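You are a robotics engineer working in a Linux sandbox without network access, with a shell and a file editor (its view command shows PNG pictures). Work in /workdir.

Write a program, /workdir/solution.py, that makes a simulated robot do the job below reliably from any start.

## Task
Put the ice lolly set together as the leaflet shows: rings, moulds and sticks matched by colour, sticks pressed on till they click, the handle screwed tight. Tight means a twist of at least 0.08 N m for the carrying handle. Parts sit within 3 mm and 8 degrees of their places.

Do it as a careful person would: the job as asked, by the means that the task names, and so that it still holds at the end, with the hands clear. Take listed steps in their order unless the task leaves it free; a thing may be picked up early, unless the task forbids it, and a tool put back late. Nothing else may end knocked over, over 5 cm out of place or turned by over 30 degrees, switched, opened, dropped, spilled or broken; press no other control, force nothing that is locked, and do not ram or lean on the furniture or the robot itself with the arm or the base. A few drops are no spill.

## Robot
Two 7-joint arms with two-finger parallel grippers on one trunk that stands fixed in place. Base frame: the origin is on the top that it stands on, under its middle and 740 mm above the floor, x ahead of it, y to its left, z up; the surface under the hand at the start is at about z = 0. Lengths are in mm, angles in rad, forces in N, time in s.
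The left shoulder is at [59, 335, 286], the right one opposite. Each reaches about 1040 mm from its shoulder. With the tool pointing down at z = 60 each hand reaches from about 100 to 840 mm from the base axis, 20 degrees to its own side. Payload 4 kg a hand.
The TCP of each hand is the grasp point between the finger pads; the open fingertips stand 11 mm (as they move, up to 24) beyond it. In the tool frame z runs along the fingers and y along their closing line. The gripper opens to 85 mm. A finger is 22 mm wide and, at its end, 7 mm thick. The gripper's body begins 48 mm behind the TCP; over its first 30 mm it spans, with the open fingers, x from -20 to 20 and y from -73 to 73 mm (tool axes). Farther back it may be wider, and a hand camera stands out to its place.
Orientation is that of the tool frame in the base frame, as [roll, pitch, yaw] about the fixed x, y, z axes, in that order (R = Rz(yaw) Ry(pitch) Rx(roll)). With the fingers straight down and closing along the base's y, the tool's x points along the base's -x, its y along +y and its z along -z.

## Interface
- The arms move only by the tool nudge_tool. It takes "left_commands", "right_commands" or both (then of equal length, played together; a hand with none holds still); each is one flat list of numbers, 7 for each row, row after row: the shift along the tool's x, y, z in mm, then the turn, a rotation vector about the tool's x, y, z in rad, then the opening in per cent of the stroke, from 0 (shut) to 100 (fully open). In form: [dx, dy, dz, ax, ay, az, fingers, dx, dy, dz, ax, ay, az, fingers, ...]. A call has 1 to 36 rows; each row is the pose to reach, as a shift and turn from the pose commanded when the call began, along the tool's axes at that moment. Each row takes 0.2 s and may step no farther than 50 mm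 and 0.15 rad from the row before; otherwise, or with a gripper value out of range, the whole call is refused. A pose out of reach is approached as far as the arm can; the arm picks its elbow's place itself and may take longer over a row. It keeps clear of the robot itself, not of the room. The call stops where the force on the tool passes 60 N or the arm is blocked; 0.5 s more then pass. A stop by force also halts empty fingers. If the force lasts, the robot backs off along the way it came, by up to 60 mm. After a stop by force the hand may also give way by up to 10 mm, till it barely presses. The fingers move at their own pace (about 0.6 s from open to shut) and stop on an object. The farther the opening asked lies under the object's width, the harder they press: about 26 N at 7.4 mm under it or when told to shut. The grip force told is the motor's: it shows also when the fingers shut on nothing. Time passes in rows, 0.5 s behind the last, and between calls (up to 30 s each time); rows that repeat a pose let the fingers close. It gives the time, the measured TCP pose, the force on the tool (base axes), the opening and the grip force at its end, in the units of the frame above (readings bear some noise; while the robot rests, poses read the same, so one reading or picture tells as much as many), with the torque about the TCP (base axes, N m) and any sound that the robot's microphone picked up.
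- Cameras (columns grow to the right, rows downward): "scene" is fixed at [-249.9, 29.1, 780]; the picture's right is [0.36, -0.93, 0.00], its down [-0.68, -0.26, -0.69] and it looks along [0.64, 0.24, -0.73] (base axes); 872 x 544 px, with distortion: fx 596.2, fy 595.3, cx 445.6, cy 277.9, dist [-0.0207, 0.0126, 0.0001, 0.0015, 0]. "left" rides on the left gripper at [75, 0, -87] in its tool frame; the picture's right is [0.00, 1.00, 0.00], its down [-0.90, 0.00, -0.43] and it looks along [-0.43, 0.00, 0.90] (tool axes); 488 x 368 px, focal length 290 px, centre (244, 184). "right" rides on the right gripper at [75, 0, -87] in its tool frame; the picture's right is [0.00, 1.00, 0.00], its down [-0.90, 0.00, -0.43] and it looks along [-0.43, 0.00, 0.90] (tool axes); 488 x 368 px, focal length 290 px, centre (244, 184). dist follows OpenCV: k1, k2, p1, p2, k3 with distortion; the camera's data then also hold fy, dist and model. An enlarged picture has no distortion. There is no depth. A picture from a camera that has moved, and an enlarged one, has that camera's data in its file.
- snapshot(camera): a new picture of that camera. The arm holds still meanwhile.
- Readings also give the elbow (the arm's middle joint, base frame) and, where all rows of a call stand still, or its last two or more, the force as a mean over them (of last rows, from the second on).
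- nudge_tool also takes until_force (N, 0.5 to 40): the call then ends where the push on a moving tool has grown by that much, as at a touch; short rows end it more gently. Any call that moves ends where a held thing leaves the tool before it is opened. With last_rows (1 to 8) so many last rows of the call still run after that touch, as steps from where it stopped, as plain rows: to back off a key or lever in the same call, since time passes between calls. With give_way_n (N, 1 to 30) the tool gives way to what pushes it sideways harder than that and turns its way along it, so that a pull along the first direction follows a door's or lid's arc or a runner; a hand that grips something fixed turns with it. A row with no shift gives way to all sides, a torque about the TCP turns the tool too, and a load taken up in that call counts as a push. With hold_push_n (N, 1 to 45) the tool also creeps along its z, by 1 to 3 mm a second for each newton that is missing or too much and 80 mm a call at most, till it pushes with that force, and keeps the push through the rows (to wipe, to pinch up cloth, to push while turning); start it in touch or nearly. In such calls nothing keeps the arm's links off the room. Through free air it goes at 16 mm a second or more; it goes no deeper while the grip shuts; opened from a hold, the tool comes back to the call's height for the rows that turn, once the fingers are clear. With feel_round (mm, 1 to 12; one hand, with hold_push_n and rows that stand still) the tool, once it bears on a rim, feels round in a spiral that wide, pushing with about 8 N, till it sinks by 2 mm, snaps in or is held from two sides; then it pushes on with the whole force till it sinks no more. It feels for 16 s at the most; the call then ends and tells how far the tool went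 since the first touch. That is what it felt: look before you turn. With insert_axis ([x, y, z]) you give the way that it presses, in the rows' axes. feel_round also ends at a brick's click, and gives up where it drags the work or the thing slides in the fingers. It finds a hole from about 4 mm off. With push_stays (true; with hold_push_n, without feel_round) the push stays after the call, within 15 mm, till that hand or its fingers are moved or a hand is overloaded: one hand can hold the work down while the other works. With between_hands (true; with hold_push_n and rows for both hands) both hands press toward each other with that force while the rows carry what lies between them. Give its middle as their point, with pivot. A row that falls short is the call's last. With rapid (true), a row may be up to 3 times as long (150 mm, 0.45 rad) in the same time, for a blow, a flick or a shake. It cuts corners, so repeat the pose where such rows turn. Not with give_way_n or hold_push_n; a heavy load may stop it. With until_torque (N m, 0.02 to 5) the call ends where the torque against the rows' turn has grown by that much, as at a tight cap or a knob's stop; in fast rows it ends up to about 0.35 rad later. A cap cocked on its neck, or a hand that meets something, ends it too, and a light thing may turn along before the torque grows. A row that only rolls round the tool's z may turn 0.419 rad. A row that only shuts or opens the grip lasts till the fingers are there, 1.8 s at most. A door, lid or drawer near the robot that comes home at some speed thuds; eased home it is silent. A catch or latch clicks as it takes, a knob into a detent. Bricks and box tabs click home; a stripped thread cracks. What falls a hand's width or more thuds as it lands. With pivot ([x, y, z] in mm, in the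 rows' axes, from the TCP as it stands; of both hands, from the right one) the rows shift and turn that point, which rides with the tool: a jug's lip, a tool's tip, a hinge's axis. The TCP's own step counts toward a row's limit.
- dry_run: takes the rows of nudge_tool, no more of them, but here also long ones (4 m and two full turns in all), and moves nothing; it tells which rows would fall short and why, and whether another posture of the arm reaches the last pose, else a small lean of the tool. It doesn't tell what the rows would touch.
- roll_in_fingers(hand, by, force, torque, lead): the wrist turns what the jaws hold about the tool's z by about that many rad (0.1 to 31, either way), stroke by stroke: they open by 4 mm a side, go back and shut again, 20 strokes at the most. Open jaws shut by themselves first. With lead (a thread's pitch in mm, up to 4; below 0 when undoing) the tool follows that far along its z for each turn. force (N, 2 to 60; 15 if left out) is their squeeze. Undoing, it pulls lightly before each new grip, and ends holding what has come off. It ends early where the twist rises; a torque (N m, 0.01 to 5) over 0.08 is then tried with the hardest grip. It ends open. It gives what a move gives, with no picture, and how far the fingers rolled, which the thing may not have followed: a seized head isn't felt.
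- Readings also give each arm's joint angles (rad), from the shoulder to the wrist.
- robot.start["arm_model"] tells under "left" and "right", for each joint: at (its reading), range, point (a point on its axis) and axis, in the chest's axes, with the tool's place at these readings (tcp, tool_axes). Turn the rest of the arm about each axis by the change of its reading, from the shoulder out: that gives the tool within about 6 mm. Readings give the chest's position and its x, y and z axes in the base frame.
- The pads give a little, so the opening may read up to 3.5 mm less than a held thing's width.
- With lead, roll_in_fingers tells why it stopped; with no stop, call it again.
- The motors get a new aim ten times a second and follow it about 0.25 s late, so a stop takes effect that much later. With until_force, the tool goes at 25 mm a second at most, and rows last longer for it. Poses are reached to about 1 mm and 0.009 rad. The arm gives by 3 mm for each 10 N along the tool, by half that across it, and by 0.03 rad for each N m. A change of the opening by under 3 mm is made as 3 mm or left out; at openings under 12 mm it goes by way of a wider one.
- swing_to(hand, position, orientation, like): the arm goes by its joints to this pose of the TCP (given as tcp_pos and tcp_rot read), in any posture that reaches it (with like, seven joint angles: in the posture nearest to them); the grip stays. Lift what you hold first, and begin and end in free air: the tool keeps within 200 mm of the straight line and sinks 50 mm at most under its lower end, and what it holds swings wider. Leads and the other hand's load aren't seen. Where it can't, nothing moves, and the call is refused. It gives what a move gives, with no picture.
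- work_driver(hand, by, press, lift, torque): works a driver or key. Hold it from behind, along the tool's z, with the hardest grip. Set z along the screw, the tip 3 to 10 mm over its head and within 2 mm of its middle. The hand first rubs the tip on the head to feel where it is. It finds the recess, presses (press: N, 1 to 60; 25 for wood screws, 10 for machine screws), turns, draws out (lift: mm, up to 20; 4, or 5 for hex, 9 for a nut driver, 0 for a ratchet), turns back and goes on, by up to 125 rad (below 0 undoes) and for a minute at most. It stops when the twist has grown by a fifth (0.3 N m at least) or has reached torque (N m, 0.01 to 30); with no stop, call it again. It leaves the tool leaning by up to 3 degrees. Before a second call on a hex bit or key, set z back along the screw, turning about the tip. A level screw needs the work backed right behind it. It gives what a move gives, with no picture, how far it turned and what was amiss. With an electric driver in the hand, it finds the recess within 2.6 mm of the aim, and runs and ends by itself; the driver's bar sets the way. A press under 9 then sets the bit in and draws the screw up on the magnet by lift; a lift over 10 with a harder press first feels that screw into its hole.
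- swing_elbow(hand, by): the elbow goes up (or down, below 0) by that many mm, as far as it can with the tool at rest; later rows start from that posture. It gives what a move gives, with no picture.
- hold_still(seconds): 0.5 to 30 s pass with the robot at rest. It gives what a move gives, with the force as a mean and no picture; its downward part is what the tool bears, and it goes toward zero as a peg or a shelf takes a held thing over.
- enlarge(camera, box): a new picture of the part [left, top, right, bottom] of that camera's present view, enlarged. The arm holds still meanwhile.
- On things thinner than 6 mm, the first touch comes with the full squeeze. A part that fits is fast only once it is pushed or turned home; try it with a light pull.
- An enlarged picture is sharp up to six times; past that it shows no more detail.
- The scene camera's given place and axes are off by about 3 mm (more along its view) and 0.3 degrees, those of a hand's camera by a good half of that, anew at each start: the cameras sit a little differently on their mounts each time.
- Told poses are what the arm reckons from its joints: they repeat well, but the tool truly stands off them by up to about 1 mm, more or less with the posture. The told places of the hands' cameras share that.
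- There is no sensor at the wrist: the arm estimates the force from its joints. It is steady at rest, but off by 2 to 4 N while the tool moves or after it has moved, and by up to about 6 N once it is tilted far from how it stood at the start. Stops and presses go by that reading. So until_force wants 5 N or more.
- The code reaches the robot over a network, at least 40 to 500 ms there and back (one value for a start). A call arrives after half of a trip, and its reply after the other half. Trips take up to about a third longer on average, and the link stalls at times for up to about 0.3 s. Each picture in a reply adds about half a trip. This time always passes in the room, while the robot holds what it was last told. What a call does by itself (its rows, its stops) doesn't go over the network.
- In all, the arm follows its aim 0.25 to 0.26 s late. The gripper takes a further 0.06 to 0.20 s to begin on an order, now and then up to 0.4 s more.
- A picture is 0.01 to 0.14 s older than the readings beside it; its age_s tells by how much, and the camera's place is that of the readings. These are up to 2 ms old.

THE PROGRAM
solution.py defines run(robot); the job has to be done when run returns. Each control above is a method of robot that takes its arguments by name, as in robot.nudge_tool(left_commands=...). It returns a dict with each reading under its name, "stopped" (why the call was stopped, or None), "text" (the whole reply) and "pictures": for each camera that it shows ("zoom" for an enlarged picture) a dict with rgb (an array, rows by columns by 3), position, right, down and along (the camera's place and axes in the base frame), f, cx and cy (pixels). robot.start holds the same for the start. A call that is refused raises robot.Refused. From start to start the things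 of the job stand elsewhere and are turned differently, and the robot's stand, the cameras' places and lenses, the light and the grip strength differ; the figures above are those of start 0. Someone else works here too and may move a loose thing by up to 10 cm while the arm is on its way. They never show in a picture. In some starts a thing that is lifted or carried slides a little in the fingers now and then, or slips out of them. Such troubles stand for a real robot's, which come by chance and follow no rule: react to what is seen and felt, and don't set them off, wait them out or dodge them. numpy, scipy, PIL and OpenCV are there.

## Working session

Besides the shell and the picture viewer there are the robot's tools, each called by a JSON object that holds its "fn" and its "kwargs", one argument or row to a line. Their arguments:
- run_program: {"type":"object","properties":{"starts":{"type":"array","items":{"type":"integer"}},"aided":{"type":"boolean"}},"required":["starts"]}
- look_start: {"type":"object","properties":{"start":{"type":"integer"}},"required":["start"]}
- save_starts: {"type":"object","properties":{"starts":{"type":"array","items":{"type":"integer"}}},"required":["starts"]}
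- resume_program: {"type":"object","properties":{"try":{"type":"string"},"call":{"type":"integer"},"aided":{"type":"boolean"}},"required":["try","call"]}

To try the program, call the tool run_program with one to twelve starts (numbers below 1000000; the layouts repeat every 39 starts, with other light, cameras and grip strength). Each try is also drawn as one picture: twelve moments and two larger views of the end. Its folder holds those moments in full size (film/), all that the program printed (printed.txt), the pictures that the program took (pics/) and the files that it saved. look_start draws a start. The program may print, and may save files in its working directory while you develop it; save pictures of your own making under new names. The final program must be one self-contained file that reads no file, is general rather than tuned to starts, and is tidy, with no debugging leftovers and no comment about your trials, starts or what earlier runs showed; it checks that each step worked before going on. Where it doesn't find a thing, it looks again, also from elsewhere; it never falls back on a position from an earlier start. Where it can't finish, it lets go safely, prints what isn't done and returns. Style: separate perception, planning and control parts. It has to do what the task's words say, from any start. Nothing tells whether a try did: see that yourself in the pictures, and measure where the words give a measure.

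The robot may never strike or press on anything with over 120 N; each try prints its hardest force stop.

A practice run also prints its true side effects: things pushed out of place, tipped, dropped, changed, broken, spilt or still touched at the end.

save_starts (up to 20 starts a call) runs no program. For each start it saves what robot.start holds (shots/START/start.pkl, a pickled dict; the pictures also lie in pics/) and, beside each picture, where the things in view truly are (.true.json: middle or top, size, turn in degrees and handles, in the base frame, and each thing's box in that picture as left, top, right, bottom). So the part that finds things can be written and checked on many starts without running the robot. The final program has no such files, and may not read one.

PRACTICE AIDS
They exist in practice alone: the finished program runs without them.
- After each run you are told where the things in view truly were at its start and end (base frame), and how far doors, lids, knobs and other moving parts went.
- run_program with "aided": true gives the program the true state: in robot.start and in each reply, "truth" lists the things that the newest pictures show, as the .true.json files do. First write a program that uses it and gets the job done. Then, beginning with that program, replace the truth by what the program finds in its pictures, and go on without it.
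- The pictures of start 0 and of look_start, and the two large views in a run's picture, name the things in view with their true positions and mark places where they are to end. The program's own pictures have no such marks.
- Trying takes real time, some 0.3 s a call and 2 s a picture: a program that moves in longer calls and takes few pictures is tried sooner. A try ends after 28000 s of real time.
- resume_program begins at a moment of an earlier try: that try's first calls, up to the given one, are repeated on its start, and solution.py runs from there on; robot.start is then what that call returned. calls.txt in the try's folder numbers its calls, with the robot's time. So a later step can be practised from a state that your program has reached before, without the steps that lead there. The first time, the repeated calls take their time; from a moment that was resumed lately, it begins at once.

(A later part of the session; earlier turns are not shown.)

```bash
cd /workdir && cat src/50_route* src/52_holds* src/54_plan*
```

```text
# ======================================================================================
# Planning: room for an arm, and routes through it
# ======================================================================================

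class Space:
    """Where one arm may go among solids and beside the other arm. Joint vectors are stacked along a first axis."""

    MARGIN = 25.0                                                 # kept on a route, where its ends allow
    LEVERS = np.array([700, 700, 450, 550, 350, 350, 110])        # the farthest anything moves for each rad

    def __init__(self, kinematics, solids, other_arm):
        self.kinematics, self.solids, self.other_arm = kinematics, solids, other_arm
        self.beside_column = [solid for solid in solids if solid is not kinematics.column]

    def link_gaps(self, q):
        """The least gap of the arm's links to the solids, of the hand to its own upper arm, and between the arms."""
        centres, radii = self.kinematics.balls(q)
        own = norm(centres[:, -3:, None] - centres[:, None, :5]) - radii[-3:, None] - radii[:5]
        return np.min([gaps(self.beside_column, centres[:, :-3], radii[:-3], far=60).min(-1), own.min((1, 2)),
                       gaps([self.other_arm], centres, radii, far=60).min(-1)], 0)

    def arm_gaps(self, q, balls):
        """The least gap of the whole arm, whose hand and load fill these balls."""
        centres, radii = balls
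        hand = gaps(self.solids, self.kinematics.chain(q)[0].apply(centres), radii, far=self.MARGIN + 5).min(-1)
        return np.minimum(hand, self.link_gaps(q) - 5)

    def posture_costs(self, q):
        """What joint vectors cost for being near a joint's stop or near the solids; infinite if too near."""
        room, gap = self.kinematics.room(q), self.link_gaps(q)
        costs = 3 * ramp(room, 0.45, 0.05) ** 2 + 3 * ramp(gap, 60, 15) ** 2
        return np.where((room > 0.07) & (gap > 15), costs, np.inf)

    def best_postures(self, tools, now):
        """For each row of tool poses (N, K) the posture that serves them all best: cost and joints (N, K, 7)."""
        count, along = tools.pos.shape[:2]
        q, exists = self.kinematics.postures(Pose(tools.pos.reshape(-1, 3), tools.rot.reshape(-1, 3, 3)))
        q, exists = q.reshape(count, along, -1, 7), exists.reshape(count, along, -1)
        costs = np.full(exists.shape, np.inf)
        steady = np.broadcast_to((exists.all(1) & (np.ptp(q, axis=1).max(-1) < 1.2))[:, None], exists.shape)
        costs[steady] = self.posture_costs(q[steady])
        costs = costs.max(1) + self.kinematics.AWKWARDNESS + 0.12 * np.abs(q[:, 0] - now).max(-1)
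        best = costs.argmin(1)
        return costs[np.arange(count), best], q[np.arange(count), :, best]

    def raised(self, q):
        """Postures that have the tool straight above where it is at q."""
        tool, found = self.kinematics.forward(q), []
        for height in (50, 120, 220):
            q = self.kinematics.solve(tool.shifted(height * UP), q)
            if q is None:
                break
            found.append(q)
        return found

    def scattered(self, near, count, rng):
        """Random postures: some round those given, some between them, some anywhere high over the table."""
        one, other = rng.choice(near, (2, count))
        between = one + rng.random((count, 7)) * (other - one)
        places = self.kinematics.shoulder * (0, 0.6, 0) + rng.uniform((150, -350, 280), (550, 350, 520), (count, 3))
        axes = frame_about(unit(rng.normal(0, 0.35, (count, 3)) - UP)) @ turn(UP, rng.uniform(0, 2 * np.pi, count))
        q, exists = self.kinematics.postures(Pose(places, axes))
        anywhere = q[np.arange(count), (rng.random(exists.shape) * exists).argmax(1)]
        return np.vstack([one, between, anywhere]) + rng.normal(0, 0.25, (3 * count, 7))

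    def route(self, start, goal, balls, rng):
        """Postures from start to goal between which the joints may swing evenly, or None."""
        ends, halfway = np.array([start, goal]), (start + goal) / 2
        end_gaps = self.arm_gaps(ends, balls)
        near = np.array([halfway, *self.raised(start), *self.raised(goal), *self.raised(halfway)])
        for margin, count in ((self.MARGIN, 0), (self.MARGIN, 25), (0.8 * self.MARGIN, 60), (0.5 * self.MARGIN, 120)):

            def is_clear(q):
                away = np.abs(q[:, None] - ends) @ self.LEVERS
                return self.arm_gaps(q, balls) > np.minimum(margin, (np.minimum(end_gaps - 3, 10) + 0.05 * away).min(-1))

            nodes = np.vstack([near, self.scattered(near, count, rng)]) if count else near
            path = self.shortest(np.vstack([ends, nodes[(self.kinematics.room(nodes) > 0.05) & is_clear(nodes)]]), is_clear)
            if path is not None:
                return path
        return None

    def shortest(self, nodes, is_clear):
        """The shortest clear path from the first node to the second; a swing is checked only once it is wanted."""
        steps = np.abs(nodes[:, None] - nodes)
        lengths, checked = steps.max(-1) + steps @ self.LEVERS / 1000 + 0.3, set()
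        for _ in range(500):
            before, path = dijkstra(lengths, indices=1, return_predecessors=True)[1], [0]
            if before[0] < 0:
                break
            while path[-1] != 1:
                path.append(before[path[-1]])
            for a, b in set(zip(path, path[1:])) - checked:
                along = np.linspace(nodes[a], nodes[b], int(steps[a, b] @ self.LEVERS / 16) + 5)
                if not (is_clear(along[2::4]).all() and is_clear(along).all()):
                    lengths[a, b] = lengths[b, a] = 0
                    break
                checked.add((a, b))
            else:
                return nodes[path]
        return None


# ======================================================================================
# Planning: ways to hold a part, and to get at it
# ======================================================================================

STANDOFF = 110.0                  # a straight way in or out is this long
# The straight stretches that the fingers may take a part by: from, to.
SHANKS = {"mould": [(62, 78)], "stick": [(59, 93), (4, 48)], "handle": [(111, 127), (34, 105), (0, 16)]}


@dataclass(eq=False)
class Hold:
    tool: Pose                    # in the part's frame
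    slant: float                  # of the fingers to the part; 0 is straight from its top
    width: int
    cost: float
    firm: bool                    # whether the shank held stays outside when the part is seated


def make_hold(kind, shank, height, slant, depth):
    """The fingers round a shank, with the part's axis at this height depth mm beyond the TCP; None if that fails."""
    profile = PROFILES[kind]
    width = round(2 * float(profile.radius_at(np.mean(shank))))
    tool = Pose(height * UP, turn(Y, np.pi + slant)).backed(depth)
    x, _, z = tool.local(np.outer(np.arange(*shank), UP)).T
    bite = np.minimum(11 - np.abs(x), np.minimum(fingertip(width) - z, z + 12))
    centres, radii = gripper_balls(width + 4)
    swept = np.vstack([tool.backed(by).apply(centres) for by in (-1, 6, 15, 30)])
    if bite.max() < 4 or gaps([Turned(ORIGIN, profile)], swept, np.tile(radii, 4)).min() < 0.5:
        return None
    return Hold(tool, slant, width, 2 * ramp(bite.max(), 10, 3) ** 2 + ramp((bite > 0).sum(), 16, 6), shank[0] > 30)


@cache
def axial_holds(kind):
    """The hold straight from the top, which presses and screws."""
    return [make_hold(kind, SHANKS[kind][0], {"mould": 74, "stick": 84.5, "handle": 129}[kind], 0.0, 0)]


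@cache
def all_holds(kind):
    holds = list(axial_holds(kind))
    for shank, slant, depth in itertools.product(SHANKS[kind], np.radians(range(15, 151, 15)), (6, 12, 16, 20)):
        for height in np.linspace(shank[0] + 8, shank[1] - 8, 1 + (shank[1] - shank[0]) // 20):
            holds += [make_hold(kind, shank, height, side * slant, depth) for side in (1, -1)]
    return [hold for hold in holds if hold]


def way_out(part, solids):
    """The direction in which a part comes away most freely, or None where something lies on it."""
    ways = unit([UP, *(UP + lean * heading(angle) for lean in (0.3, 0.8) for angle in np.arange(8) * np.pi / 4)])
    lifts = np.array([3, 6, 10, 16, 25, 40, 60, 85, STANDOFF])
    gap = gaps(solids, part.skin() + (ways[:, None] * lifts[:, None])[:, :, None], far=8).min(-1)
    merit = np.where(gap.min(-1) > -2, gap.mean(-1) + 6 * ways[:, 2], -np.inf)
    return ways[merit.argmax()] if np.isfinite(merit.max()) else None


def crowding(tools, moves, width, solids):
    """What tool poses (N) cost for how near the gripper comes to the solids when it shifts by moves (..., 3)."""
    centres, radii = gripper_balls(width)
    wanted = np.interp(centres[:, 2], (-130, -30, 10), (22, 10, 6))
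    grazing = 2 * UP              # the fingertips may come down to what a part lies on
    gap = gaps(solids, tools.apply(centres)[:, None] + (moves + grazing)[..., None, :], radii, far=wanted.max())
    share = (gap / wanted).min((1, 2), initial=1)
    return np.where(share > 0.22, 6 * (1 - share) ** 2, np.inf)


@dataclass(eq=False)
class Access:
    """How an arm gets at a part in one pose: the bare hand comes and goes along the fingers, the part along way."""
    hand: str
    part: Thing
    hold: Hold
    tool: Pose
    opening: float
    way: np.ndarray
    backed: np.ndarray            # the joints at the far end of either way
    lifted: np.ndarray
    cost: float

    def tool_at(self, part):
        """The tool's pose for the same hold on the part, when that is found to lie a little differently."""
        spin = rotation_onto(self.part.axis, part.axis)
        return Pose(part.pose.pos + spin @ (self.tool.pos - self.part.pose.pos), spin @ self.tool.rot)


def free_tools(part, holds, way, solids, sift):
    """The spins of holds of one width that leave the gripper room: the holds' indices, tools, openings, costs.

    With sift, only the most promising of the holds that slant alike is followed up at each spin."""
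    width, steps = holds[0].width, np.array([0, 12, 30, 60, STANDOFF])[:, None]
    spins = np.radians(np.arange(0, 360, 15 if part.axis[2] > 0.8 else 7.5))
    tools = part.pose @ Pose(np.zeros((len(spins), 3)), turn(UP, spins)) @ Pose(
        np.array([[hold.tool.pos] for hold in holds]), np.array([[hold.tool.rot] for hold in holds]))
    downward = tools.rot[..., 2, 2] < -0.1
    promise = np.full(downward.shape, np.inf)
    promise[downward] = crowding(tools[downward], 0 * UP, width + 7, solids)
    if sift:
        promise += [[hold.cost] for hold in holds]
        slants = np.array([hold.slant for hold in holds])
        for alike in slants == np.unique(slants)[:, None]:
            promise[alike[:, None] & (promise > promise[alike].min(0))] = np.inf
    index, spin = np.nonzero(np.isfinite(promise))
    tools = tools[index, spin]
    carrying = crowding(tools, steps * way, width, solids)
    costs, openings = np.full(len(index), np.inf), np.zeros(len(index))
    for opening, narrowness in ((width + 20, 0), (width + 12, 0.6), (width + 7, 1.8)):
        rest = np.flatnonzero(costs > carrying + narrowness)
        bare = crowding(tools[rest], -steps * tools.rot[rest, None, :, 2], opening, solids)
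        tried = np.maximum(carrying[rest], bare) + narrowness
        openings[rest[tried < costs[rest]]] = opening
        costs[rest] = np.minimum(costs[rest], tried)
    costs += 0.8 * np.arccos(np.clip(-tools.rot[:, 2, 2], -1, 1)) ** 2
    free = np.isfinite(costs)
    return index[free], tools[free], openings[free], costs[free]


# ======================================================================================
# Planning: what to move next, and how
# ======================================================================================

# How the fingers may slant to a part at most when it is put into its seat.
SEATING_SLANT = {"mould": np.radians(65), "stick": np.radians(80), "handle": np.radians(65)}
# The tilts from the upright at which a part comes to rest on the table, the handier first.
RESTING_TILTS = {"mould": np.radians([0, 86.5]), "stick": np.radians([72.6, 110.5]), "handle": np.radians([87.1])}
DETOUR = 3.5                      # what it costs to set a part down on its way
PARKED = np.array([0.85, -0.25, 0, 1.65, 0, 1.7, 0])              # the joints of an idle arm: folded, the hand high


@dataclass(eq=False)
class Transfer:
    """A part is taken, and put into a seat or, with none, on the table."""
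    take: Access
    put: Access
    seat: Seat | None
    cost: float


def other_hand(hand):
    return HANDS[1 - HANDS.index(hand)]


def cheapest(options):
    return min(filter(None, options), key=lambda option: option.cost, default=None)


def effort(takes):
    """What the easiest of these takes costs, with the detour that an unfirm hold entails."""
    return min((take.cost + DETOUR * (not take.hold.firm) for take in takes), default=50.0)


def resting(part, place, tilt, yaw):
    """The part at rest on the table, its middle over a place and its axis at this tilt from the upright."""
    axis = np.cos(tilt) * UP + np.sin(tilt) * heading(yaw)
    heights, radii = PROFILES[part.kind].corners.T
    foot = place - part.length / 2 * axis * (1, 1, 0) + (radii * np.sin(tilt) - heights * np.cos(tilt)).max() * UP
    return part.placed(axial_pose(foot, axis))


class Planner:
    """Plans in a scene, for arms that tell their kinematics and joints; one works while the other is parked."""

    def __init__(self, scene, arms):
        self.scene, self.arms, self.rng = scene, arms, np.random.default_rng(0)
        self.shunned = []         # hands and tool poses with which something went wrong
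        self.halves = None        # the stand's two halves, in the order in which they are filled

    def space(self, hand, solids, other_joints=PARKED):
        return Space(self.arms[hand].kinematics, solids, self.arms[other_hand(hand)].kinematics.body(other_joints))

    def posture(self, hand, tool):
        """The best joints for a tool pose in free air, or None."""
        costs, joints = self.space(hand, self.scene.solids()).best_postures(tool[None, None], self.arms[hand].joints)
        return joints[0, 0] if np.isfinite(costs[0]) else None

    def route(self, hand, goal, balls):
        space = self.space(hand, self.scene.solids(), self.arms[other_hand(hand)].joints)
        return space.route(self.arms[hand].joints, goal, balls, self.rng)

    def shun(self, access):
        self.shunned.append((access.hand, access.tool))

    def aversion(self, hand, tools):
        """What tool poses cost for being like those with which this hand has failed."""
        return sum(3 * ramp(norm(tools.pos - tool.pos), 40, 15) * ramp(norm(norm(tools.rot - tool.rot)), 1.0, 0.2)
                   for failed, tool in self.shunned if failed == hand)

    def accesses(self, part, holds, solids, hands=HANDS, sift=False):
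        """The best access to a part with each hand and hold that has one."""
        way = UP if holder_of(part, self.scene.fixtures.values()) else way_out(part, solids)
        found = {}
        for width in sorted({hold.width for hold in holds}) if way is not None else ():
            group = [hold for hold in holds if hold.width == width]
            index, tools, openings, costs = free_tools(part, group, way, solids, sift)
            ends = Pose(np.stack([tools.pos, tools.backed(STANDOFF).pos, tools.pos + STANDOFF * way], 1),
                        np.repeat(tools.rot[:, None], 3, 1))
            for hand in hands if len(index) else ():
                totals, joints = self.space(hand, solids).best_postures(ends, self.arms[hand].joints)
                totals += costs + self.aversion(hand, tools)
                for k in sorted(np.flatnonzero(np.isfinite(totals)), key=lambda k: -totals[k]):
                    hold = group[index[k]]
                    found[hand, hold] = Access(hand, part, hold, tools[k], openings[k], way, *joints[k, 1:], totals[k])
        return found

    def takes(self, part, holds, solids):
        """The best ways to take a part, one for each hand, width and slant; their cost includes the hold's."""
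        takes = [replace(access, cost=access.cost + access.hold.cost)
                 for access in self.accesses(part, holds, solids, sift=True).values()]
        return list({(take.hand, take.hold.width, take.hold.slant): take
                     for take in sorted(takes, key=lambda take: -take.cost)}.values())

    def transfer(self, takes, goal, solids, seat=None):
        """The cheapest transfer that begins with one of these takes and leaves the part as the goal stands."""
        hands = [hand for hand in HANDS if any(take.hand == hand for take in takes)]
        puts = self.accesses(goal, list({take.hold: None for take in takes}), solids, hands)
        return cheapest(Transfer(take, put, seat, take.cost + put.cost + bool(seat) * abs(take.hold.slant))
                        for take in takes if (put := puts.get((take.hand, take.hold))))

    def into_seat(self, takes, seat, solids):
        firm = [take for take in takes if abs(take.hold.slant) < SEATING_SLANT[seat.kind] and take.hold.firm]
        return self.transfer(firm, self.scene.seated(seat), solids, seat)

    def rests(self, part, solids):
        """Poses in which a part may be set down, at a few spots of bare table, the handiest first."""
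        places = self.scene.bare
        room = gaps([solid for solid in solids if solid is not TABLE], places + 30 * UP, far=130)
        reach = np.min([np.abs(norm((places - arm.kinematics.shoulder)[:, :2]) - 430) for arm in self.arms.values()], 0)
        merit = room - 0.2 * reach - 0.12 * norm(places - self.scene.stand.pose.pos) - 0.05 * norm(places - part.middle)
        spots = []
        for place in places[[k for k in np.argsort(-merit) if room[k] > 75]]:
            if len(spots) < 3 and all(norm(place - spot) > 160 for spot in spots):
                spots.append(place)
        return [resting(part, spot, tilt, yaw) for tilt in RESTING_TILTS[part.kind] for spot in spots
                for yaw in np.arange(8 if tilt else 1) * np.pi / 4]

    def aside(self, takes, seats, solids, beat=np.inf):
        """The best transfer to the table from where the part goes on into one of the seats, if it costs under beat."""
        best = None
        floor = min((take.cost for take in takes), default=np.inf) + DETOUR
        for rest in self.rests(takes[0].part, solids) if floor < beat else ():
            first = self.transfer(takes, rest, solids)
            if first and first.cost + DETOUR < beat:
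                onward = self.takes(rest, (axial_holds if rest.axis[2] > 0.9 else all_holds)(rest.kind), solids)
                then = cheapest(self.into_seat(onward, seat, solids) for seat in seats)
                cost = first.cost + DETOUR + (then.cost if then else 3 * DETOUR + effort(onward))
                if cost < beat:
                    best, beat = replace(first, cost=cost), cost
                if beat < floor + 4:
                    break
        return best

    def seats_for(self, part, seats=SEATS):
        occupants = self.scene.occupants()
        return [seat for seat in seats if (seat.kind, seat.colour) == (part.kind, part.colour) and seat not in occupants]

    def out_of_the_way(self, part):
        solids = self.scene.solids(part)
        return self.aside(self.takes(part, all_holds(part.kind), solids), self.seats_for(part), solids)

    def filling(self, seats):
        """The best transfer towards filling one of these seats: straight in if that is easy enough."""
        wanted = {part: mine for part in self.scene.loose() if (mine := self.seats_for(part, seats))}
        solids, best = {part: self.scene.solids(part) for part in wanted}, None
        for holds in (axial_holds, all_holds):
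            takes = {part: self.takes(part, holds(part.kind), solids[part]) for part in wanted}
            best = cheapest(self.into_seat(takes[part], seat, solids[part]) for part in wanted for seat in wanted[part])
            if best and best.cost < 4:
                return best
        for part in sorted(wanted, key=lambda part: effort(takes[part])):
            best = self.aside(takes[part], wanted[part], solids[part], best.cost - 1 if best else np.inf) or best
        return best or self.unblocking(wanted)

    def unblocking(self, parts):
        """A transfer that takes away a loose part which keeps the hands from one of these."""
        for part, other in itertools.product(parts, self.scene.loose()):
            if other is not part and norm(other.middle - part.middle) < 140:
                before, after = (self.effort_for(part, self.scene.solids(part, *gone)) for gone in ((), (other,)))
                if after < before - 3 and (transfer := self.out_of_the_way(other)):
                    return transfer
        return None

    def effort_for(self, part, solids):
        return effort(self.takes(part, all_holds(part.kind), solids))

    def rescue(self):
        """A transfer that takes a stick or the handle away from where the moulds, once seated, would shut it in."""
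        moulds = solids_of(self.scene.seated(seat) for seat in SEATS if seat.kind == "mould")
        for part in self.scene.loose():
            near = gaps(moulds, part.skin(), far=60).min() < 50
            if part.kind != "mould" and near and not holder_of(part, self.scene.fixtures.values()):
                now, later = (self.effort_for(part, self.scene.solids(part) + more) for more in ([], moulds))
                if later > max(now + 2, 4.5) and (transfer := self.out_of_the_way(part)):
                    return transfer
        return None

    def steps(self):
        """The seats in the leaflet's steps: three neighbouring moulds, the other three, their sticks, the handle."""
        if self.halves is None:
            rings, leaflet = sockets("mould", self.scene.stand), self.scene.fixtures["leaflet"].pose.pos
            self.halves = sorted([(2, 1, 0), (5, 4, 3)], key=lambda half: norm(rings[half[1]] - leaflet))
        return [*([Seat(kind, ring) for ring in half] for kind in ("mould", "stick") for half in self.halves),
                [Seat("handle")]]

    def next_transfer(self):
        """What to move next; a later step is begun only when nothing more can be done for an earlier one."""
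        occupants = self.scene.occupants()
        if not occupants and (transfer := self.rescue()):
            return transfer
        for step in self.steps():
            ready = [seat for seat in step if seat.kind != "stick" or Seat("mould", seat.index) in occupants]
            if transfer := self.filling(ready):
                return transfer
        return None

    def onward(self, transfer, held):
        """The transfer, planned anew for the part as it now sits in the fingers; else any way to set it down."""
        tool = held.pose.inverse()
        hold = replace(transfer.take.hold, tool=tool, slant=angle_between(-tool.rot[:, 2], UP))
        takes, solids = [replace(transfer.take, hold=hold, cost=0.0)], self.scene.solids()
        if transfer.seat in self.seats_for(held):
            planned = self.into_seat(takes, transfer.seat, solids)
        else:
            planned = None if transfer.seat else self.transfer(takes, transfer.put.part, solids)
        return planned or self.aside(takes, self.seats_for(held), solids)

    def from_the_top(self, part):
        """The best access for pressing or screwing a seated part."""
        return cheapest(self.takes(part, axial_holds(part.kind), self.scene.solids(part)))

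    def free_roll(self, hand, balls, part):
        """How far a hand round a part may roll back and forth from where it is."""
        arm, rolls = self.arms[hand], np.arange(-45, 46) * 0.1
        q = np.tile(arm.joints, (len(rolls), 1))
        q[:, 6] += rolls * arm.kinematics.roll_sign
        blocked = self.space(hand, self.scene.solids(part)).arm_gaps(q, balls) < 3
        back, forth = (side * np.abs(rolls[blocked & (side * rolls > 0)]).min(initial=9) for side in (-1, 1))
        free = rolls[(back < rolls) & (rolls < forth) & (np.abs(q[:, 6]) < 1.55)]
        return (free[0], free[-1]) if len(free) > 5 else (-0.3, 0.3)
```

```bash
cd /workdir && cat src/60_arm* src/70_skills* src/80_job*; cat dev/debug.py dev/lg.sh dev/rp.py
```

```text
# ======================================================================================
# Control: the arms
# ======================================================================================

class Arm:
    """One arm's controls and newest readings. It keeps count of the pose last commanded."""

    def __init__(self, rig, hand):
        self.rig, self.hand = rig, hand
        self.kinematics = Kinematics(rig.robot.start["arm_model"][hand], rig.chest)
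        self.commanded = self.pose
        self.opening = min(self.width, STROKE)
        self.held = None          # the part in the fingers, in the tool frame

    def read(self, name):
        return np.array(self.rig.readings[f"{self.hand}_{name}"], float)

    @property
    def pose(self):
        return Pose(self.read("tcp_pos"), Rotation.from_euler("xyz", self.read("tcp_rot")).as_matrix())

    @property
    def joints(self):
        return self.read("joint angles")

    @property
    def width(self):
        return float(self.read("grip_width"))

    @property
    def twist(self):
        """The torque against a turn about the tool's z."""
        return -float(self.read("moment") @ self.pose.rot[:, 2])

    def balls(self):
        """The spheres that fill the hand and what it holds, in the tool frame."""
        centres, radii = gripper_balls(round(min(self.width, STROKE)))
        skin = self.held.skin() if self.held else np.zeros((0, 3))
        return np.vstack([centres, skin]), np.concatenate([radii, np.full(len(skin), 2.0)])

    def aim_for(self, goal):
        """The pose to command, in free air, for the tool to come to a goal as truly as it stands off now."""
        return goal @ self.pose.inverse() @ self.commanded

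    def rows_to(self, goal, step, spin_step=0.14):
        """Rows (shift and turn) for a straight move from the commanded pose."""
        change = self.commanded.inverse() @ goal
        spin = to_rotvec(change.rot)
        count = int(max(norm(change.pos) / step, norm(spin) / spin_step)) + 1
        return np.arange(1, count + 1)[:, None] / count * np.concatenate([change.pos, spin])

    def commands(self, rows):
        fingers = np.full((len(rows), 1), 100 * self.opening / STROKE)
        return {f"{self.hand}_commands": np.hstack([rows, fingers]).round(5).ravel().tolist()}

    def play(self, rows, **options):
        """Runs rows in one call; returns why the call stopped early, or None."""
        start = self.commanded
        stopped = self.rig.call("nudge_tool", **self.commands(rows), **options)["stopped"]
        self.commanded = start @ Pose(rows[-1, :3], from_rotvec(rows[-1, 3:]))
        way = unit(self.commanded.pos - start.pos)
        if stopped and "on the row's line" in stopped:
            rot = self.pose.rot if norm(rows[-1, 3:]) > 0.01 else start.rot
            self.commanded = Pose(start.pos + way * (way @ (self.pose.pos - start.pos)), rot)
        elif stopped or "hold_push_n" in options:
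            self.commanded = self.pose
        return stopped

    def glide(self, goal, step=40.0, **options):
        """Straight to a pose, step mm in each fifth of a second; returns why it stopped early, or None."""
        while True:
            rows = self.rows_to(goal, step)
            stopped = self.play(rows[:36], **options)
            if stopped or len(rows) <= 36:
                return stopped

    def can_glide(self, goal):
        reply = self.rig.robot.dry_run(**self.commands(self.rows_to(goal, 40.0)[:36]))
        return "fall short" not in reply["text"]

    def roll(self, by, step=0.4, **options):
        """Turns the tool about its own z."""
        count = int(abs(by) / step) + 1
        return self.play(np.outer(np.arange(1, count + 1) / count, [0, 0, 0, 0, 0, by]), **options)

    def swing(self, goal, joints):
        """By the joints to a pose, in the posture given; returns why it stopped early, or None."""
        orientation = Rotation.from_matrix(goal.rot).as_euler("xyz")
        try:
            stopped = self.rig.call("swing_to", hand=self.hand, position=goal.pos.tolist(),
                                    orientation=orientation.tolist(), like=joints.tolist())["stopped"]
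        except self.rig.robot.Refused as refusal:
            return f"refused: {refusal}"
        self.commanded = self.pose if stopped else goal
        return stopped

    def set_fingers(self, width):
        self.opening = float(np.clip(width, 0, STROKE))
        self.play(np.zeros((1, 6)))


class Rig:
    """The robot as a whole: its two arms and the newest readings."""

    def __init__(self, robot):
        self.robot, self.readings, self.sounds = robot, dict(robot.start), []
        self.chest = Pose(np.array(robot.start["chest position"]), np.array(robot.start["chest axes"]).T)
        self.arms = {hand: Arm(self, hand) for hand in HANDS}

    def call(self, control, **arguments):
        reply = getattr(self.robot, control)(**arguments)
        self.readings.update(reply)
        if reply.get("heard"):
            self.sounds.append(str(reply["heard"]))
        return reply


# ======================================================================================
# Control: the skills
# ======================================================================================

class Trouble(Exception):
    """A step didn't go as planned."""


class Surprise(Trouble):
    """The things aren't where they were thought to be."""


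# Where the hands look at the table from: x, y and the direction of the look in degrees.
LOOKOUTS = {
    "left": [(300, 480, -30), (380, 620, -70), (570, 560, -130), (420, 440, -140), (340, 270, -175), (590, 330, 160),
             (520, 330, 80), (330, 330, 60)],
    "right": [(270, 130, -10), (240, -60, 10), (260, -150, -60), (380, -90, -130), (340, 60, -180), (390, -60, 110),
              (230, 60, 110)],
}
LOOKOUT_HEIGHT = 380.0
GUARD = 12.0                      # a push that ends a move which isn't meant to touch anything
# How high above its seat a part meets the opening, how far it goes in from there by itself, and with what push.
ENTRIES = {"mould": (26.0, 26.0, 9.0), "stick": (4.0, 4.0, 18.0), "handle": (14.0, 9.0, 7.0)}
# The places, round the first one, at which an opening is felt for.
PROBES = np.vstack([radius * heading(np.arange(count) * 2 * np.pi / count)
                    for radius, count in ((0, 1), (1.2, 6), (2.4, 10), (3.6, 14))])
SCREW_PUSH, SCREW_TORQUE, TIGHT = 12.0, 0.2, 0.13


def upright_at(arm, foot):
    """The tool's pose at which the part in the fingers stands upright with its foot at a place."""
    tool = arm.pose
    rot = rotation_onto(tool.rot @ arm.held.axis, UP) @ tool.rot
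    return Pose(foot - rot @ arm.held.pose.pos, rot)


class Skills:
    """What the robot can do to the scene; each skill checks its outcome and keeps the scene up to date."""

    def __init__(self, rig, scene, planner):
        self.rig, self.scene, self.planner = rig, scene, planner
        self.eyes = {hand: Eye() for hand in HANDS}
        self.fastened = set()     # the seats whose stick has clicked, or whose handle is tight

    # ---------------------------------------------------------------- moving and looking

    def travel(self, arm, tool, joints):
        """Takes a hand through free air to a pose, in about the posture given."""
        joints = joints if (exact := arm.kinematics.solve(tool, joints)) is None else exact
        for stride in (0.9, 0.5, 0.3, 0.2):
            route = self.planner.route(arm.hand, joints, arm.balls())
            if route is None:
                raise Trouble("no clear way for the arm")
            stops = [q for a, b in zip(route, route[1:])
                     for q in np.linspace(a, b, int(np.abs(b - a)[:6].max() / stride) + 2)[1:]]
            for q in stops:
                stopped = arm.swing(tool if q is stops[-1] else arm.kinematics.forward(q), q)
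                self.check_grip(arm)
                if stopped and not stopped.startswith("refused"):
                    raise Surprise(f"the arm was stopped: {stopped}")
                if stopped or np.abs(arm.joints - q).max() > 0.25:
                    break
            else:
                return
        raise Trouble("the arm can't take the way planned")

    def park(self, arm):
        if np.abs(arm.joints - PARKED).max() > 0.2:
            self.travel(arm, arm.kinematics.forward(PARKED), PARKED)

    def begin_with(self, hand):
        self.park(self.rig.arms[other_hand(hand)])
        return self.rig.arms[hand]

    def move(self, arm, goal, step=20.0, **options):
        """A straight move that is meant to touch nothing."""
        stopped = arm.glide(goal, step, **options)
        self.check_grip(arm)
        if stopped:
            raise Surprise(f"the hand was stopped: {stopped}")

    def look(self, arm):
        picture = self.rig.robot.snapshot(camera=arm.hand)["pictures"][arm.hand]
        return View(picture, self.eyes[arm.hand], arm.pose, arm.width)

    def look_past_load(self, arm):
        """A picture of the scene, after the place of any part in the fingers has been checked in it."""
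        view = self.look(arm)
        if arm.held:
            arm.held = check_held(arm.held, view, arm.pose) or arm.held
            view.hide(arm.held.carried(arm.pose))
        return view

    def survey(self, stray):
        """Looks the whole table over, from places that stray this many mm and degrees from the usual ones."""
        views = []
        for hand, lookouts in LOOKOUTS.items():
            arm, mine = self.begin_with(hand), []
            for x, y, direction in lookouts + stray * self.planner.rng.uniform(-1, 1, (len(lookouts), 3)):
                height = LOOKOUT_HEIGHT + (50 if arm.held else 0)
                tool = Pose(np.array([x, y, height]), pointing_down(np.radians(direction + 180)))
                if (joints := self.planner.posture(hand, tool)) is not None:
                    self.travel(arm, tool, joints)
                    mine.append(self.look_past_load(arm))
            if self.eyes[hand].wood is None:
                self.eyes[hand].balance(mine)
            views += mine
        return self.scene.take_in(views, list(self.eyes.values()))

    # ---------------------------------------------------------------- taking and letting go

    def check_grip(self, arm):
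        if arm.held and arm.width < 4:
            name, arm.held = arm.held.name, None
            raise Surprise(f"the {name} slipped out of the fingers")

    def close_in(self, access):
        """Brings the open fingers round a part, looking at it on the way; returns the arm and the part as seen."""
        arm, part, views = self.begin_with(access.hand), access.part, []
        arm.set_fingers(access.opening)
        self.travel(arm, access.tool.backed(STANDOFF), access.backed)
        for distance in (45, 0):
            views.append(self.look(arm))
            part = self.scene.check_part(part, views)
            if part is None:
                raise Surprise(f"the {access.part.name} isn't where it was")
            if part.offset_from(access.part) > 9:
                raise Trouble(f"the {part.name} lies differently")
            goal = arm.aim_for(access.tool_at(part).backed(distance))
            if not arm.can_glide(goal):
                raise Trouble(f"the hand can't get to the {part.name}")
            self.move(arm, goal, until_force=GUARD)
        return arm, part

    def take(self, access):
        arm, part = self.close_in(access)
        arm.set_fingers(0)
        if abs(arm.width - access.hold.width) > 4:
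            self.let_go(arm, access.opening)
            raise Surprise(f"the fingers didn't close well on the {part.name}")
        self.scene.parts.remove(part)
        arm.held = part.carried(arm.pose.inverse())
        self.move(arm, arm.commanded.shifted(STANDOFF * access.way), 10)
        self.look_past_load(arm)

    def let_go(self, arm, opening):
        """Opens the fingers and draws the hand back; returns the part that it held, if any."""
        part, arm.held = arm.held and arm.held.carried(arm.pose), None
        if part:
            self.scene.parts.append(part)
        arm.set_fingers(opening)
        self.move(arm, arm.commanded.backed(STANDOFF), 15)
        return part

    def put(self, transfer):
        """Puts the part in the fingers where a transfer has it end."""
        access = transfer.put
        arm = self.begin_with(access.hand)
        self.travel(arm, access.tool.shifted(STANDOFF * access.way), access.lifted)
        if transfer.seat:
            self.insert(arm, transfer.seat)
        else:
            self.set_down(arm, access.part)
        part = self.let_go(arm, access.opening)
        part = self.scene.check_part(part, [self.look(arm)])
        if part is None or self.scene.seat_of(part) != transfer.seat:
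            raise Surprise(f"the {access.part.name} isn't where it was put")

    def set_down(self, arm, rest):
        for height in (25, 6):
            self.look_past_load(arm)
            part = arm.held.carried(arm.pose)
            spin = rotation_onto(part.axis, rest.axis)
            tool = Pose(rest.pose.pos + spin @ (arm.pose.pos - part.pose.pos), spin @ arm.pose.rot)
            self.move(arm, arm.aim_for(tool.shifted(height * UP)), until_force=GUARD)
        arm.glide(arm.commanded.shifted(-9 * UP), 0.8, until_force=5)
        self.check_grip(arm)

    # ---------------------------------------------------------------- seating

    def line_up(self, arm, seat):
        """Brings the part in the fingers to just above its opening, looking on the way; returns where its foot goes."""
        entry, views = ENTRIES[seat.kind][0], []
        for height in (max(entry + 30, 60), entry + 8, entry + 4):
            views.append(self.look_past_load(arm))
            before = self.scene.stand
            if not self.scene.check_stand(views[-2:]):
                raise Surprise("the stand isn't where it was")
            if self.scene.stand.offset_from(before) > 12:
                raise Trouble("the stand has moved")
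            foot = self.scene.seated(seat).pose.pos
            self.move(arm, arm.aim_for(upright_at(arm, foot + height * UP)), until_force=GUARD)
        return foot

    def insert(self, arm, seat):
        """Lowers the part in the fingers into its seat; where it bears on the rim, it tries close by."""
        entry, depth, push = ENTRIES[seat.kind]
        foot = self.line_up(arm, seat)
        above = arm.aim_for(upright_at(arm, foot + (entry + 3) * UP))
        for probe in PROBES:
            self.move(arm, above.shifted(probe), 3)
            self.rig.sounds.clear()
            arm.glide(above.shifted(probe - (depth + 6 + 0.35 * push) * UP), 1.5, until_force=push)
            self.check_grip(arm)
            sunk_by = entry - ((arm.pose @ arm.held.pose).pos - foot)[2]
            if self.rig.sounds and seat.kind == "stick":
                self.fastened.add(seat)
                return
            if sunk_by > depth - (1.5 if seat.kind == "stick" else 4):
                return
            self.move(arm, above.shifted(probe), 3)
        self.move(arm, above.shifted(60 * UP))
        raise Trouble(f"the {arm.held.name} doesn't go into its place")

    def press(self, access, seat):
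        """Takes a stick that stands in its mould from the top, and presses it home."""
        arm, _ = self.close_in(access)
        arm.set_fingers(0)
        start = arm.commanded
        arm.glide(start.shifted(-18 * UP), 1.5, until_force=32)
        self.move(arm, start.shifted(-2 * UP), 3)
        self.let_go(arm, access.opening)
        self.fastened.add(seat)

    def screw(self, access, seat):
        """Turns the handle down stroke by stroke, bearing on it so that the stand stays put, till it is tight."""
        arm, _ = self.close_in(access)
        back, forth = self.planner.free_roll(arm.hand, arm.balls(), access.part)
        arm.roll(back)
        for _ in range(int(40 / (forth - back)) + 2):
            arm.set_fingers(0)
            if abs(arm.width - access.hold.width) > 4:
                break
            start, slack = arm.pose, arm.twist
            stopped = arm.roll(forth - back, step=0.2, hold_push_n=SCREW_PUSH, until_torque=SCREW_TORQUE)
            if stopped and arm.twist - slack > TIGHT:
                self.fastened.add(seat)
                break
            arm.set_fingers(access.opening)
            rolled = to_rotvec(start.rot.T @ arm.pose.rot)[2]
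            lower = start.shifted(-THREAD_PITCH * rolled / (2 * np.pi) * UP)
            arm.roll(-rolled)
            self.move(arm, arm.aim_for(lower))
        self.let_go(arm, access.opening)
        if seat not in self.fastened:
            raise Surprise("the handle didn't get tight")


# ======================================================================================
# The job
# ======================================================================================

class Job:
    """Works out the next step from the state of the scene, does it, and looks again after any trouble."""

    MOST_STEPS, MOST_SURVEYS = 70, 12

    def __init__(self, robot):
        self.rig = Rig(robot)
        self.scene = Scene([arm.kinematics.column for arm in self.rig.arms.values()])
        self.planner = Planner(self.scene, self.rig.arms)
        self.skills = Skills(self.rig, self.scene, self.planner)
        self.transfer = None      # the one under way
        self.surveys, self.doubtful = 0, True

    def missing(self):
        """What remains to be done, in words."""
        if len(self.scene.fixtures) < len(FIXTURES):
            return [f"the {kind} wasn't found" for kind in FIXTURES if kind not in self.scene.fixtures]
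        occupants = self.scene.occupants()
        return [f"a {self.scene.seated(seat).name} is " + ("not fastened" if seat in occupants else "not in its place")
                for seat in SEATS if seat not in occupants or (seat.kind != "mould" and seat not in self.skills.fastened)]

    def survey(self):
        self.surveys += 1
        self.doubtful = not self.skills.survey(stray=0 if self.surveys == 1 else 25)

    @contextmanager
    def trying(self, access):
        """If what is done by this access goes wrong, another is preferred from then on."""
        try:
            yield
        except Trouble:
            self.planner.shun(access)
            raise

    def step(self):
        """Does one step; tells whether there was any to do."""
        holding = [arm for arm in self.rig.arms.values() if arm.held]
        if holding:
            self.transfer = self.planner.onward(self.transfer, holding[0].held)
            if self.transfer is None:
                raise Trouble("no place for the part in the fingers")
            with self.trying(self.transfer.put):
                self.skills.put(self.transfer)
            return True
        for seat, part in self.scene.occupants().items():
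            if seat.kind != "mould" and seat not in self.skills.fastened and (access := self.planner.from_the_top(part)):
                with self.trying(access):
                    (self.skills.press if seat.kind == "stick" else self.skills.screw)(access, seat)
                return True
        self.transfer = self.planner.next_transfer()
        if self.transfer:
            with self.trying(self.transfer.take):
                self.skills.take(self.transfer.take)
        return self.transfer is not None

    def work(self):
        for arm in self.rig.arms.values():
            arm.glide(arm.pose.shifted((LOOKOUT_HEIGHT + 10 - arm.pose.pos[2]) * UP))
        for _ in range(self.MOST_STEPS):
            try:
                if self.doubtful:
                    if self.surveys == self.MOST_SURVEYS:
                        return
                    self.survey()
                elif not self.step():
                    if not self.missing():
                        return
                    self.doubtful = True
            except Trouble as trouble:
                print(f"Trouble: {trouble}")
                self.doubtful |= isinstance(trouble, Surprise)


def run(robot):
    job = Job(robot)
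    job.work()
    print("Not done: " + "; ".join(job.missing()) if job.missing() else "The set is put together.")

# ---- development hooks
import pickle, time, traceback, resource
cv2.setNumThreads(1)
np.set_printoptions(suppress=True, linewidth=250)
_N={'stand':'lolly stand','leaflet':'lolly leaflet','stick board':'stick board','mould board':'mould board','mould':'lolly mould','stick':'lolly stick','handle':'carrying handle'}
class Recorder:
    def __init__(s, robot):
        s.r=robot; s.start=robot.start; s.Refused=robot.Refused; s.f=open('calls.pkl','wb'); s.truth=[]; s.t=0; s.n=0
        pickle.dump({k:v for k,v in robot.start.items() if k!='pictures'},s.f)
    def __getattr__(s, name):
        def call(**kw):
            s.n+=1
            try: r=getattr(s.r,name)(**kw)
            except s.Refused as e:
                pickle.dump((name,kw,str(e)),s.f); print(f'   #{s.n} REFUSED',name,str(e)[:300]); raise
            c=dict(r); c['pictures']={k:{**v,'rgb':cv2.imencode('.png',v['rgb'])[1]} for k,v in (r.get('pictures') or {}).items()}
            pickle.dump((name,kw,c),s.f); s.f.flush()
            if r.get('pictures') and r.get('truth') is not None: s.truth=r['truth']
            s.t=r.get('t',s.t)
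            if name=='dry_run':
                if 'fall short' in r['text']: print('   dry',r['text'][:300])
            elif name!='snapshot':
                h=kw.get('hand') or ('left' if 'left_commands' in kw else 'right')
                extra=[l[:160] for l in r['text'].split('\n') if not l.startswith(('left','right','chest','t:','truth'))]
                o={k:v for k,v in kw.items() if k not in('hand','position','orientation','like','left_commands','right_commands')}
                print(f"   #{s.n} {s.t:.0f}s {name[:5]} {h[0]}",r[h+'_tcp_pos'],'F',r[h+'_contact_force'],'Mz',r[h+'_moment'][2],'w',r[h+'_grip_width'],*([o] if o else []),*extra)
            return r
        return call
def _err(thing):
    c=[np.array(t['centre']) for t in _R.truth if t['name']==_N[thing.kind]]
    m=thing.middle if thing.kind in PROFILES else thing.pose.pos+22*UP
    return min((m-x for x in c),key=norm).round(1) if c else None
def _hook(owner,name,after):
    f=owner[name] if isinstance(owner,dict) else getattr(owner,name)
    def g(*a,**k):
        t=time.process_time(); r=f(*a,**k); after(r,time.process_time()-t,*a); return r
    if isinstance(owner,dict): owner[name]=g
    else: setattr(owner,name,g)
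def _tr(t): return t and f"{t.take.part.name} {t.take.part.middle.round()} tilt{np.degrees(np.arccos(t.take.part.axis[2])):.0f} {t.take.hand} slant{np.degrees(t.take.hold.slant):.0f} w{t.take.hold.width} open{t.take.opening:.0f} -> {tuple(t.seat) if t.seat else t.put.part.middle.round()} cost {t.take.cost:.1f}+{t.put.cost:.1f}"
_hook(Planner,'next_transfer',lambda r,dt,*a: print(f'PLAN {_R.t:.0f}s ({dt:.0f}s)',_tr(r),flush=True))
_hook(Planner,'onward',lambda r,dt,*a: print(f' onward ({dt:.0f}s)',_tr(r)))
_hook(Scene,'take_in',lambda r,dt,s,*a: print(f'SURVEY {_R.t:.0f}s ({dt:.0f}s)',r,len(s.parts),'seated',len(s.occupants()) if r else 0,[f'{p.name} {p.support:.2f}' for p in s.parts if p.support<0.75],f'{resource.getrusage(0).ru_maxrss//1024}MB'))
_hook(Scene,'check_part',lambda r,dt,s,p,*a: print('  part',p.name,*(('sup',round(r.support,2),'moved',(r.middle-p.middle).round(1),'err',_err(r)) if r else ('NOT SEEN',_err(p)))))
_hook(Scene,'check_stand',lambda r,dt,s,*a: print('  stand',r,s.stand.pose.pos.round(1),round(np.degrees(np.arctan2(s.stand.pose.rot[1,0],s.stand.pose.rot[0,0])),1),'sup',round(s.stand.support,2),'err',_err(s.stand)))
_hook(globals(),'check_held',lambda r,dt,h,v,tool: print('  held',*(('sup',round(r.support,2),'foot',r.pose.pos.round(1),'moved',(r.pose.pos-h.pose.pos).round(1),'axis',r.axis.round(3),'err',_err(r.carried(tool))) if r else ('NOT SEEN',))))
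_run=run
def run(robot):
    global _R
    _R=Recorder(robot); import builtins; log=open('log.txt','w')
    globals()['print']=lambda *a,**k: builtins.print(*a,file=log,flush=True)
    try: _run(_R)
    except Exception: print(traceback.format_exc()); builtins.print('EXCEPTION')
    print(f'END {_R.t:.0f}s cpu {time.process_time():.0f}s')
#!/bin/bash
sed -E -e 's/stopped in row ([0-9]*) \((left|right) hand\): the force on the tool changed.{0,200}$/TOUCH \1/' -e "s/\{'until_force': ([0-9]*).0\}/uf\1/" -e 's/, /,/g' | cut -c1-${1:-150}
import pickle,cv2,numpy as np,glob
def load(run):
    f=open(glob.glob(f'/workdir/runs/{run}/calls.pkl')[0],'rb'); out=[pickle.load(f)]
    while True:
        try: out.append(pickle.load(f))
        except (EOFError,pickle.UnpicklingError): return out
def reply(C,n):
    r=dict(C[n][2]); r['pictures']={k:{**v,'rgb':cv2.imdecode(v['rgb'],1)} for k,v in r['pictures'].items()}; return r
def pic(C,n): return list(reply(C,n)['pictures'].values())[0]
def mont(C,ns,out='/workdir/v/a.png',w=4,scale=1):
    ims=[cv2.resize(pic(C,n)['rgb'][...,::-1].copy(),None,fx=scale,fy=scale,interpolation=cv2.INTER_CUBIC) for n in ns]
    for n,i in zip(ns,ims): cv2.putText(i,str(n),(5,20),0,0.7,(0,255,255),2)
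    while len(ims)%w: ims.append(ims[0]*0)
    cv2.imwrite(out,np.vstack([np.hstack(ims[i:i+w]) for i in range(0,len(ims),w)]))
class Done(Exception): pass
class Replay:
    class Refused(Exception): pass
    def __init__(s,C,stop=None): s.C=C; s.start=C[0]; s.n=0; s.stop=stop or len(C)-1
    def __getattr__(s,name):
        def call(**kw):
            s.n+=1
            if s.n>s.stop: raise Done
            assert s.C[s.n][0]==name,(s.n,name,s.C[s.n][0])
            if isinstance(s.C[s.n][2],str): raise s.Refused(s.C[s.n][2])
            return reply(s.C,s.n)
        return call
```

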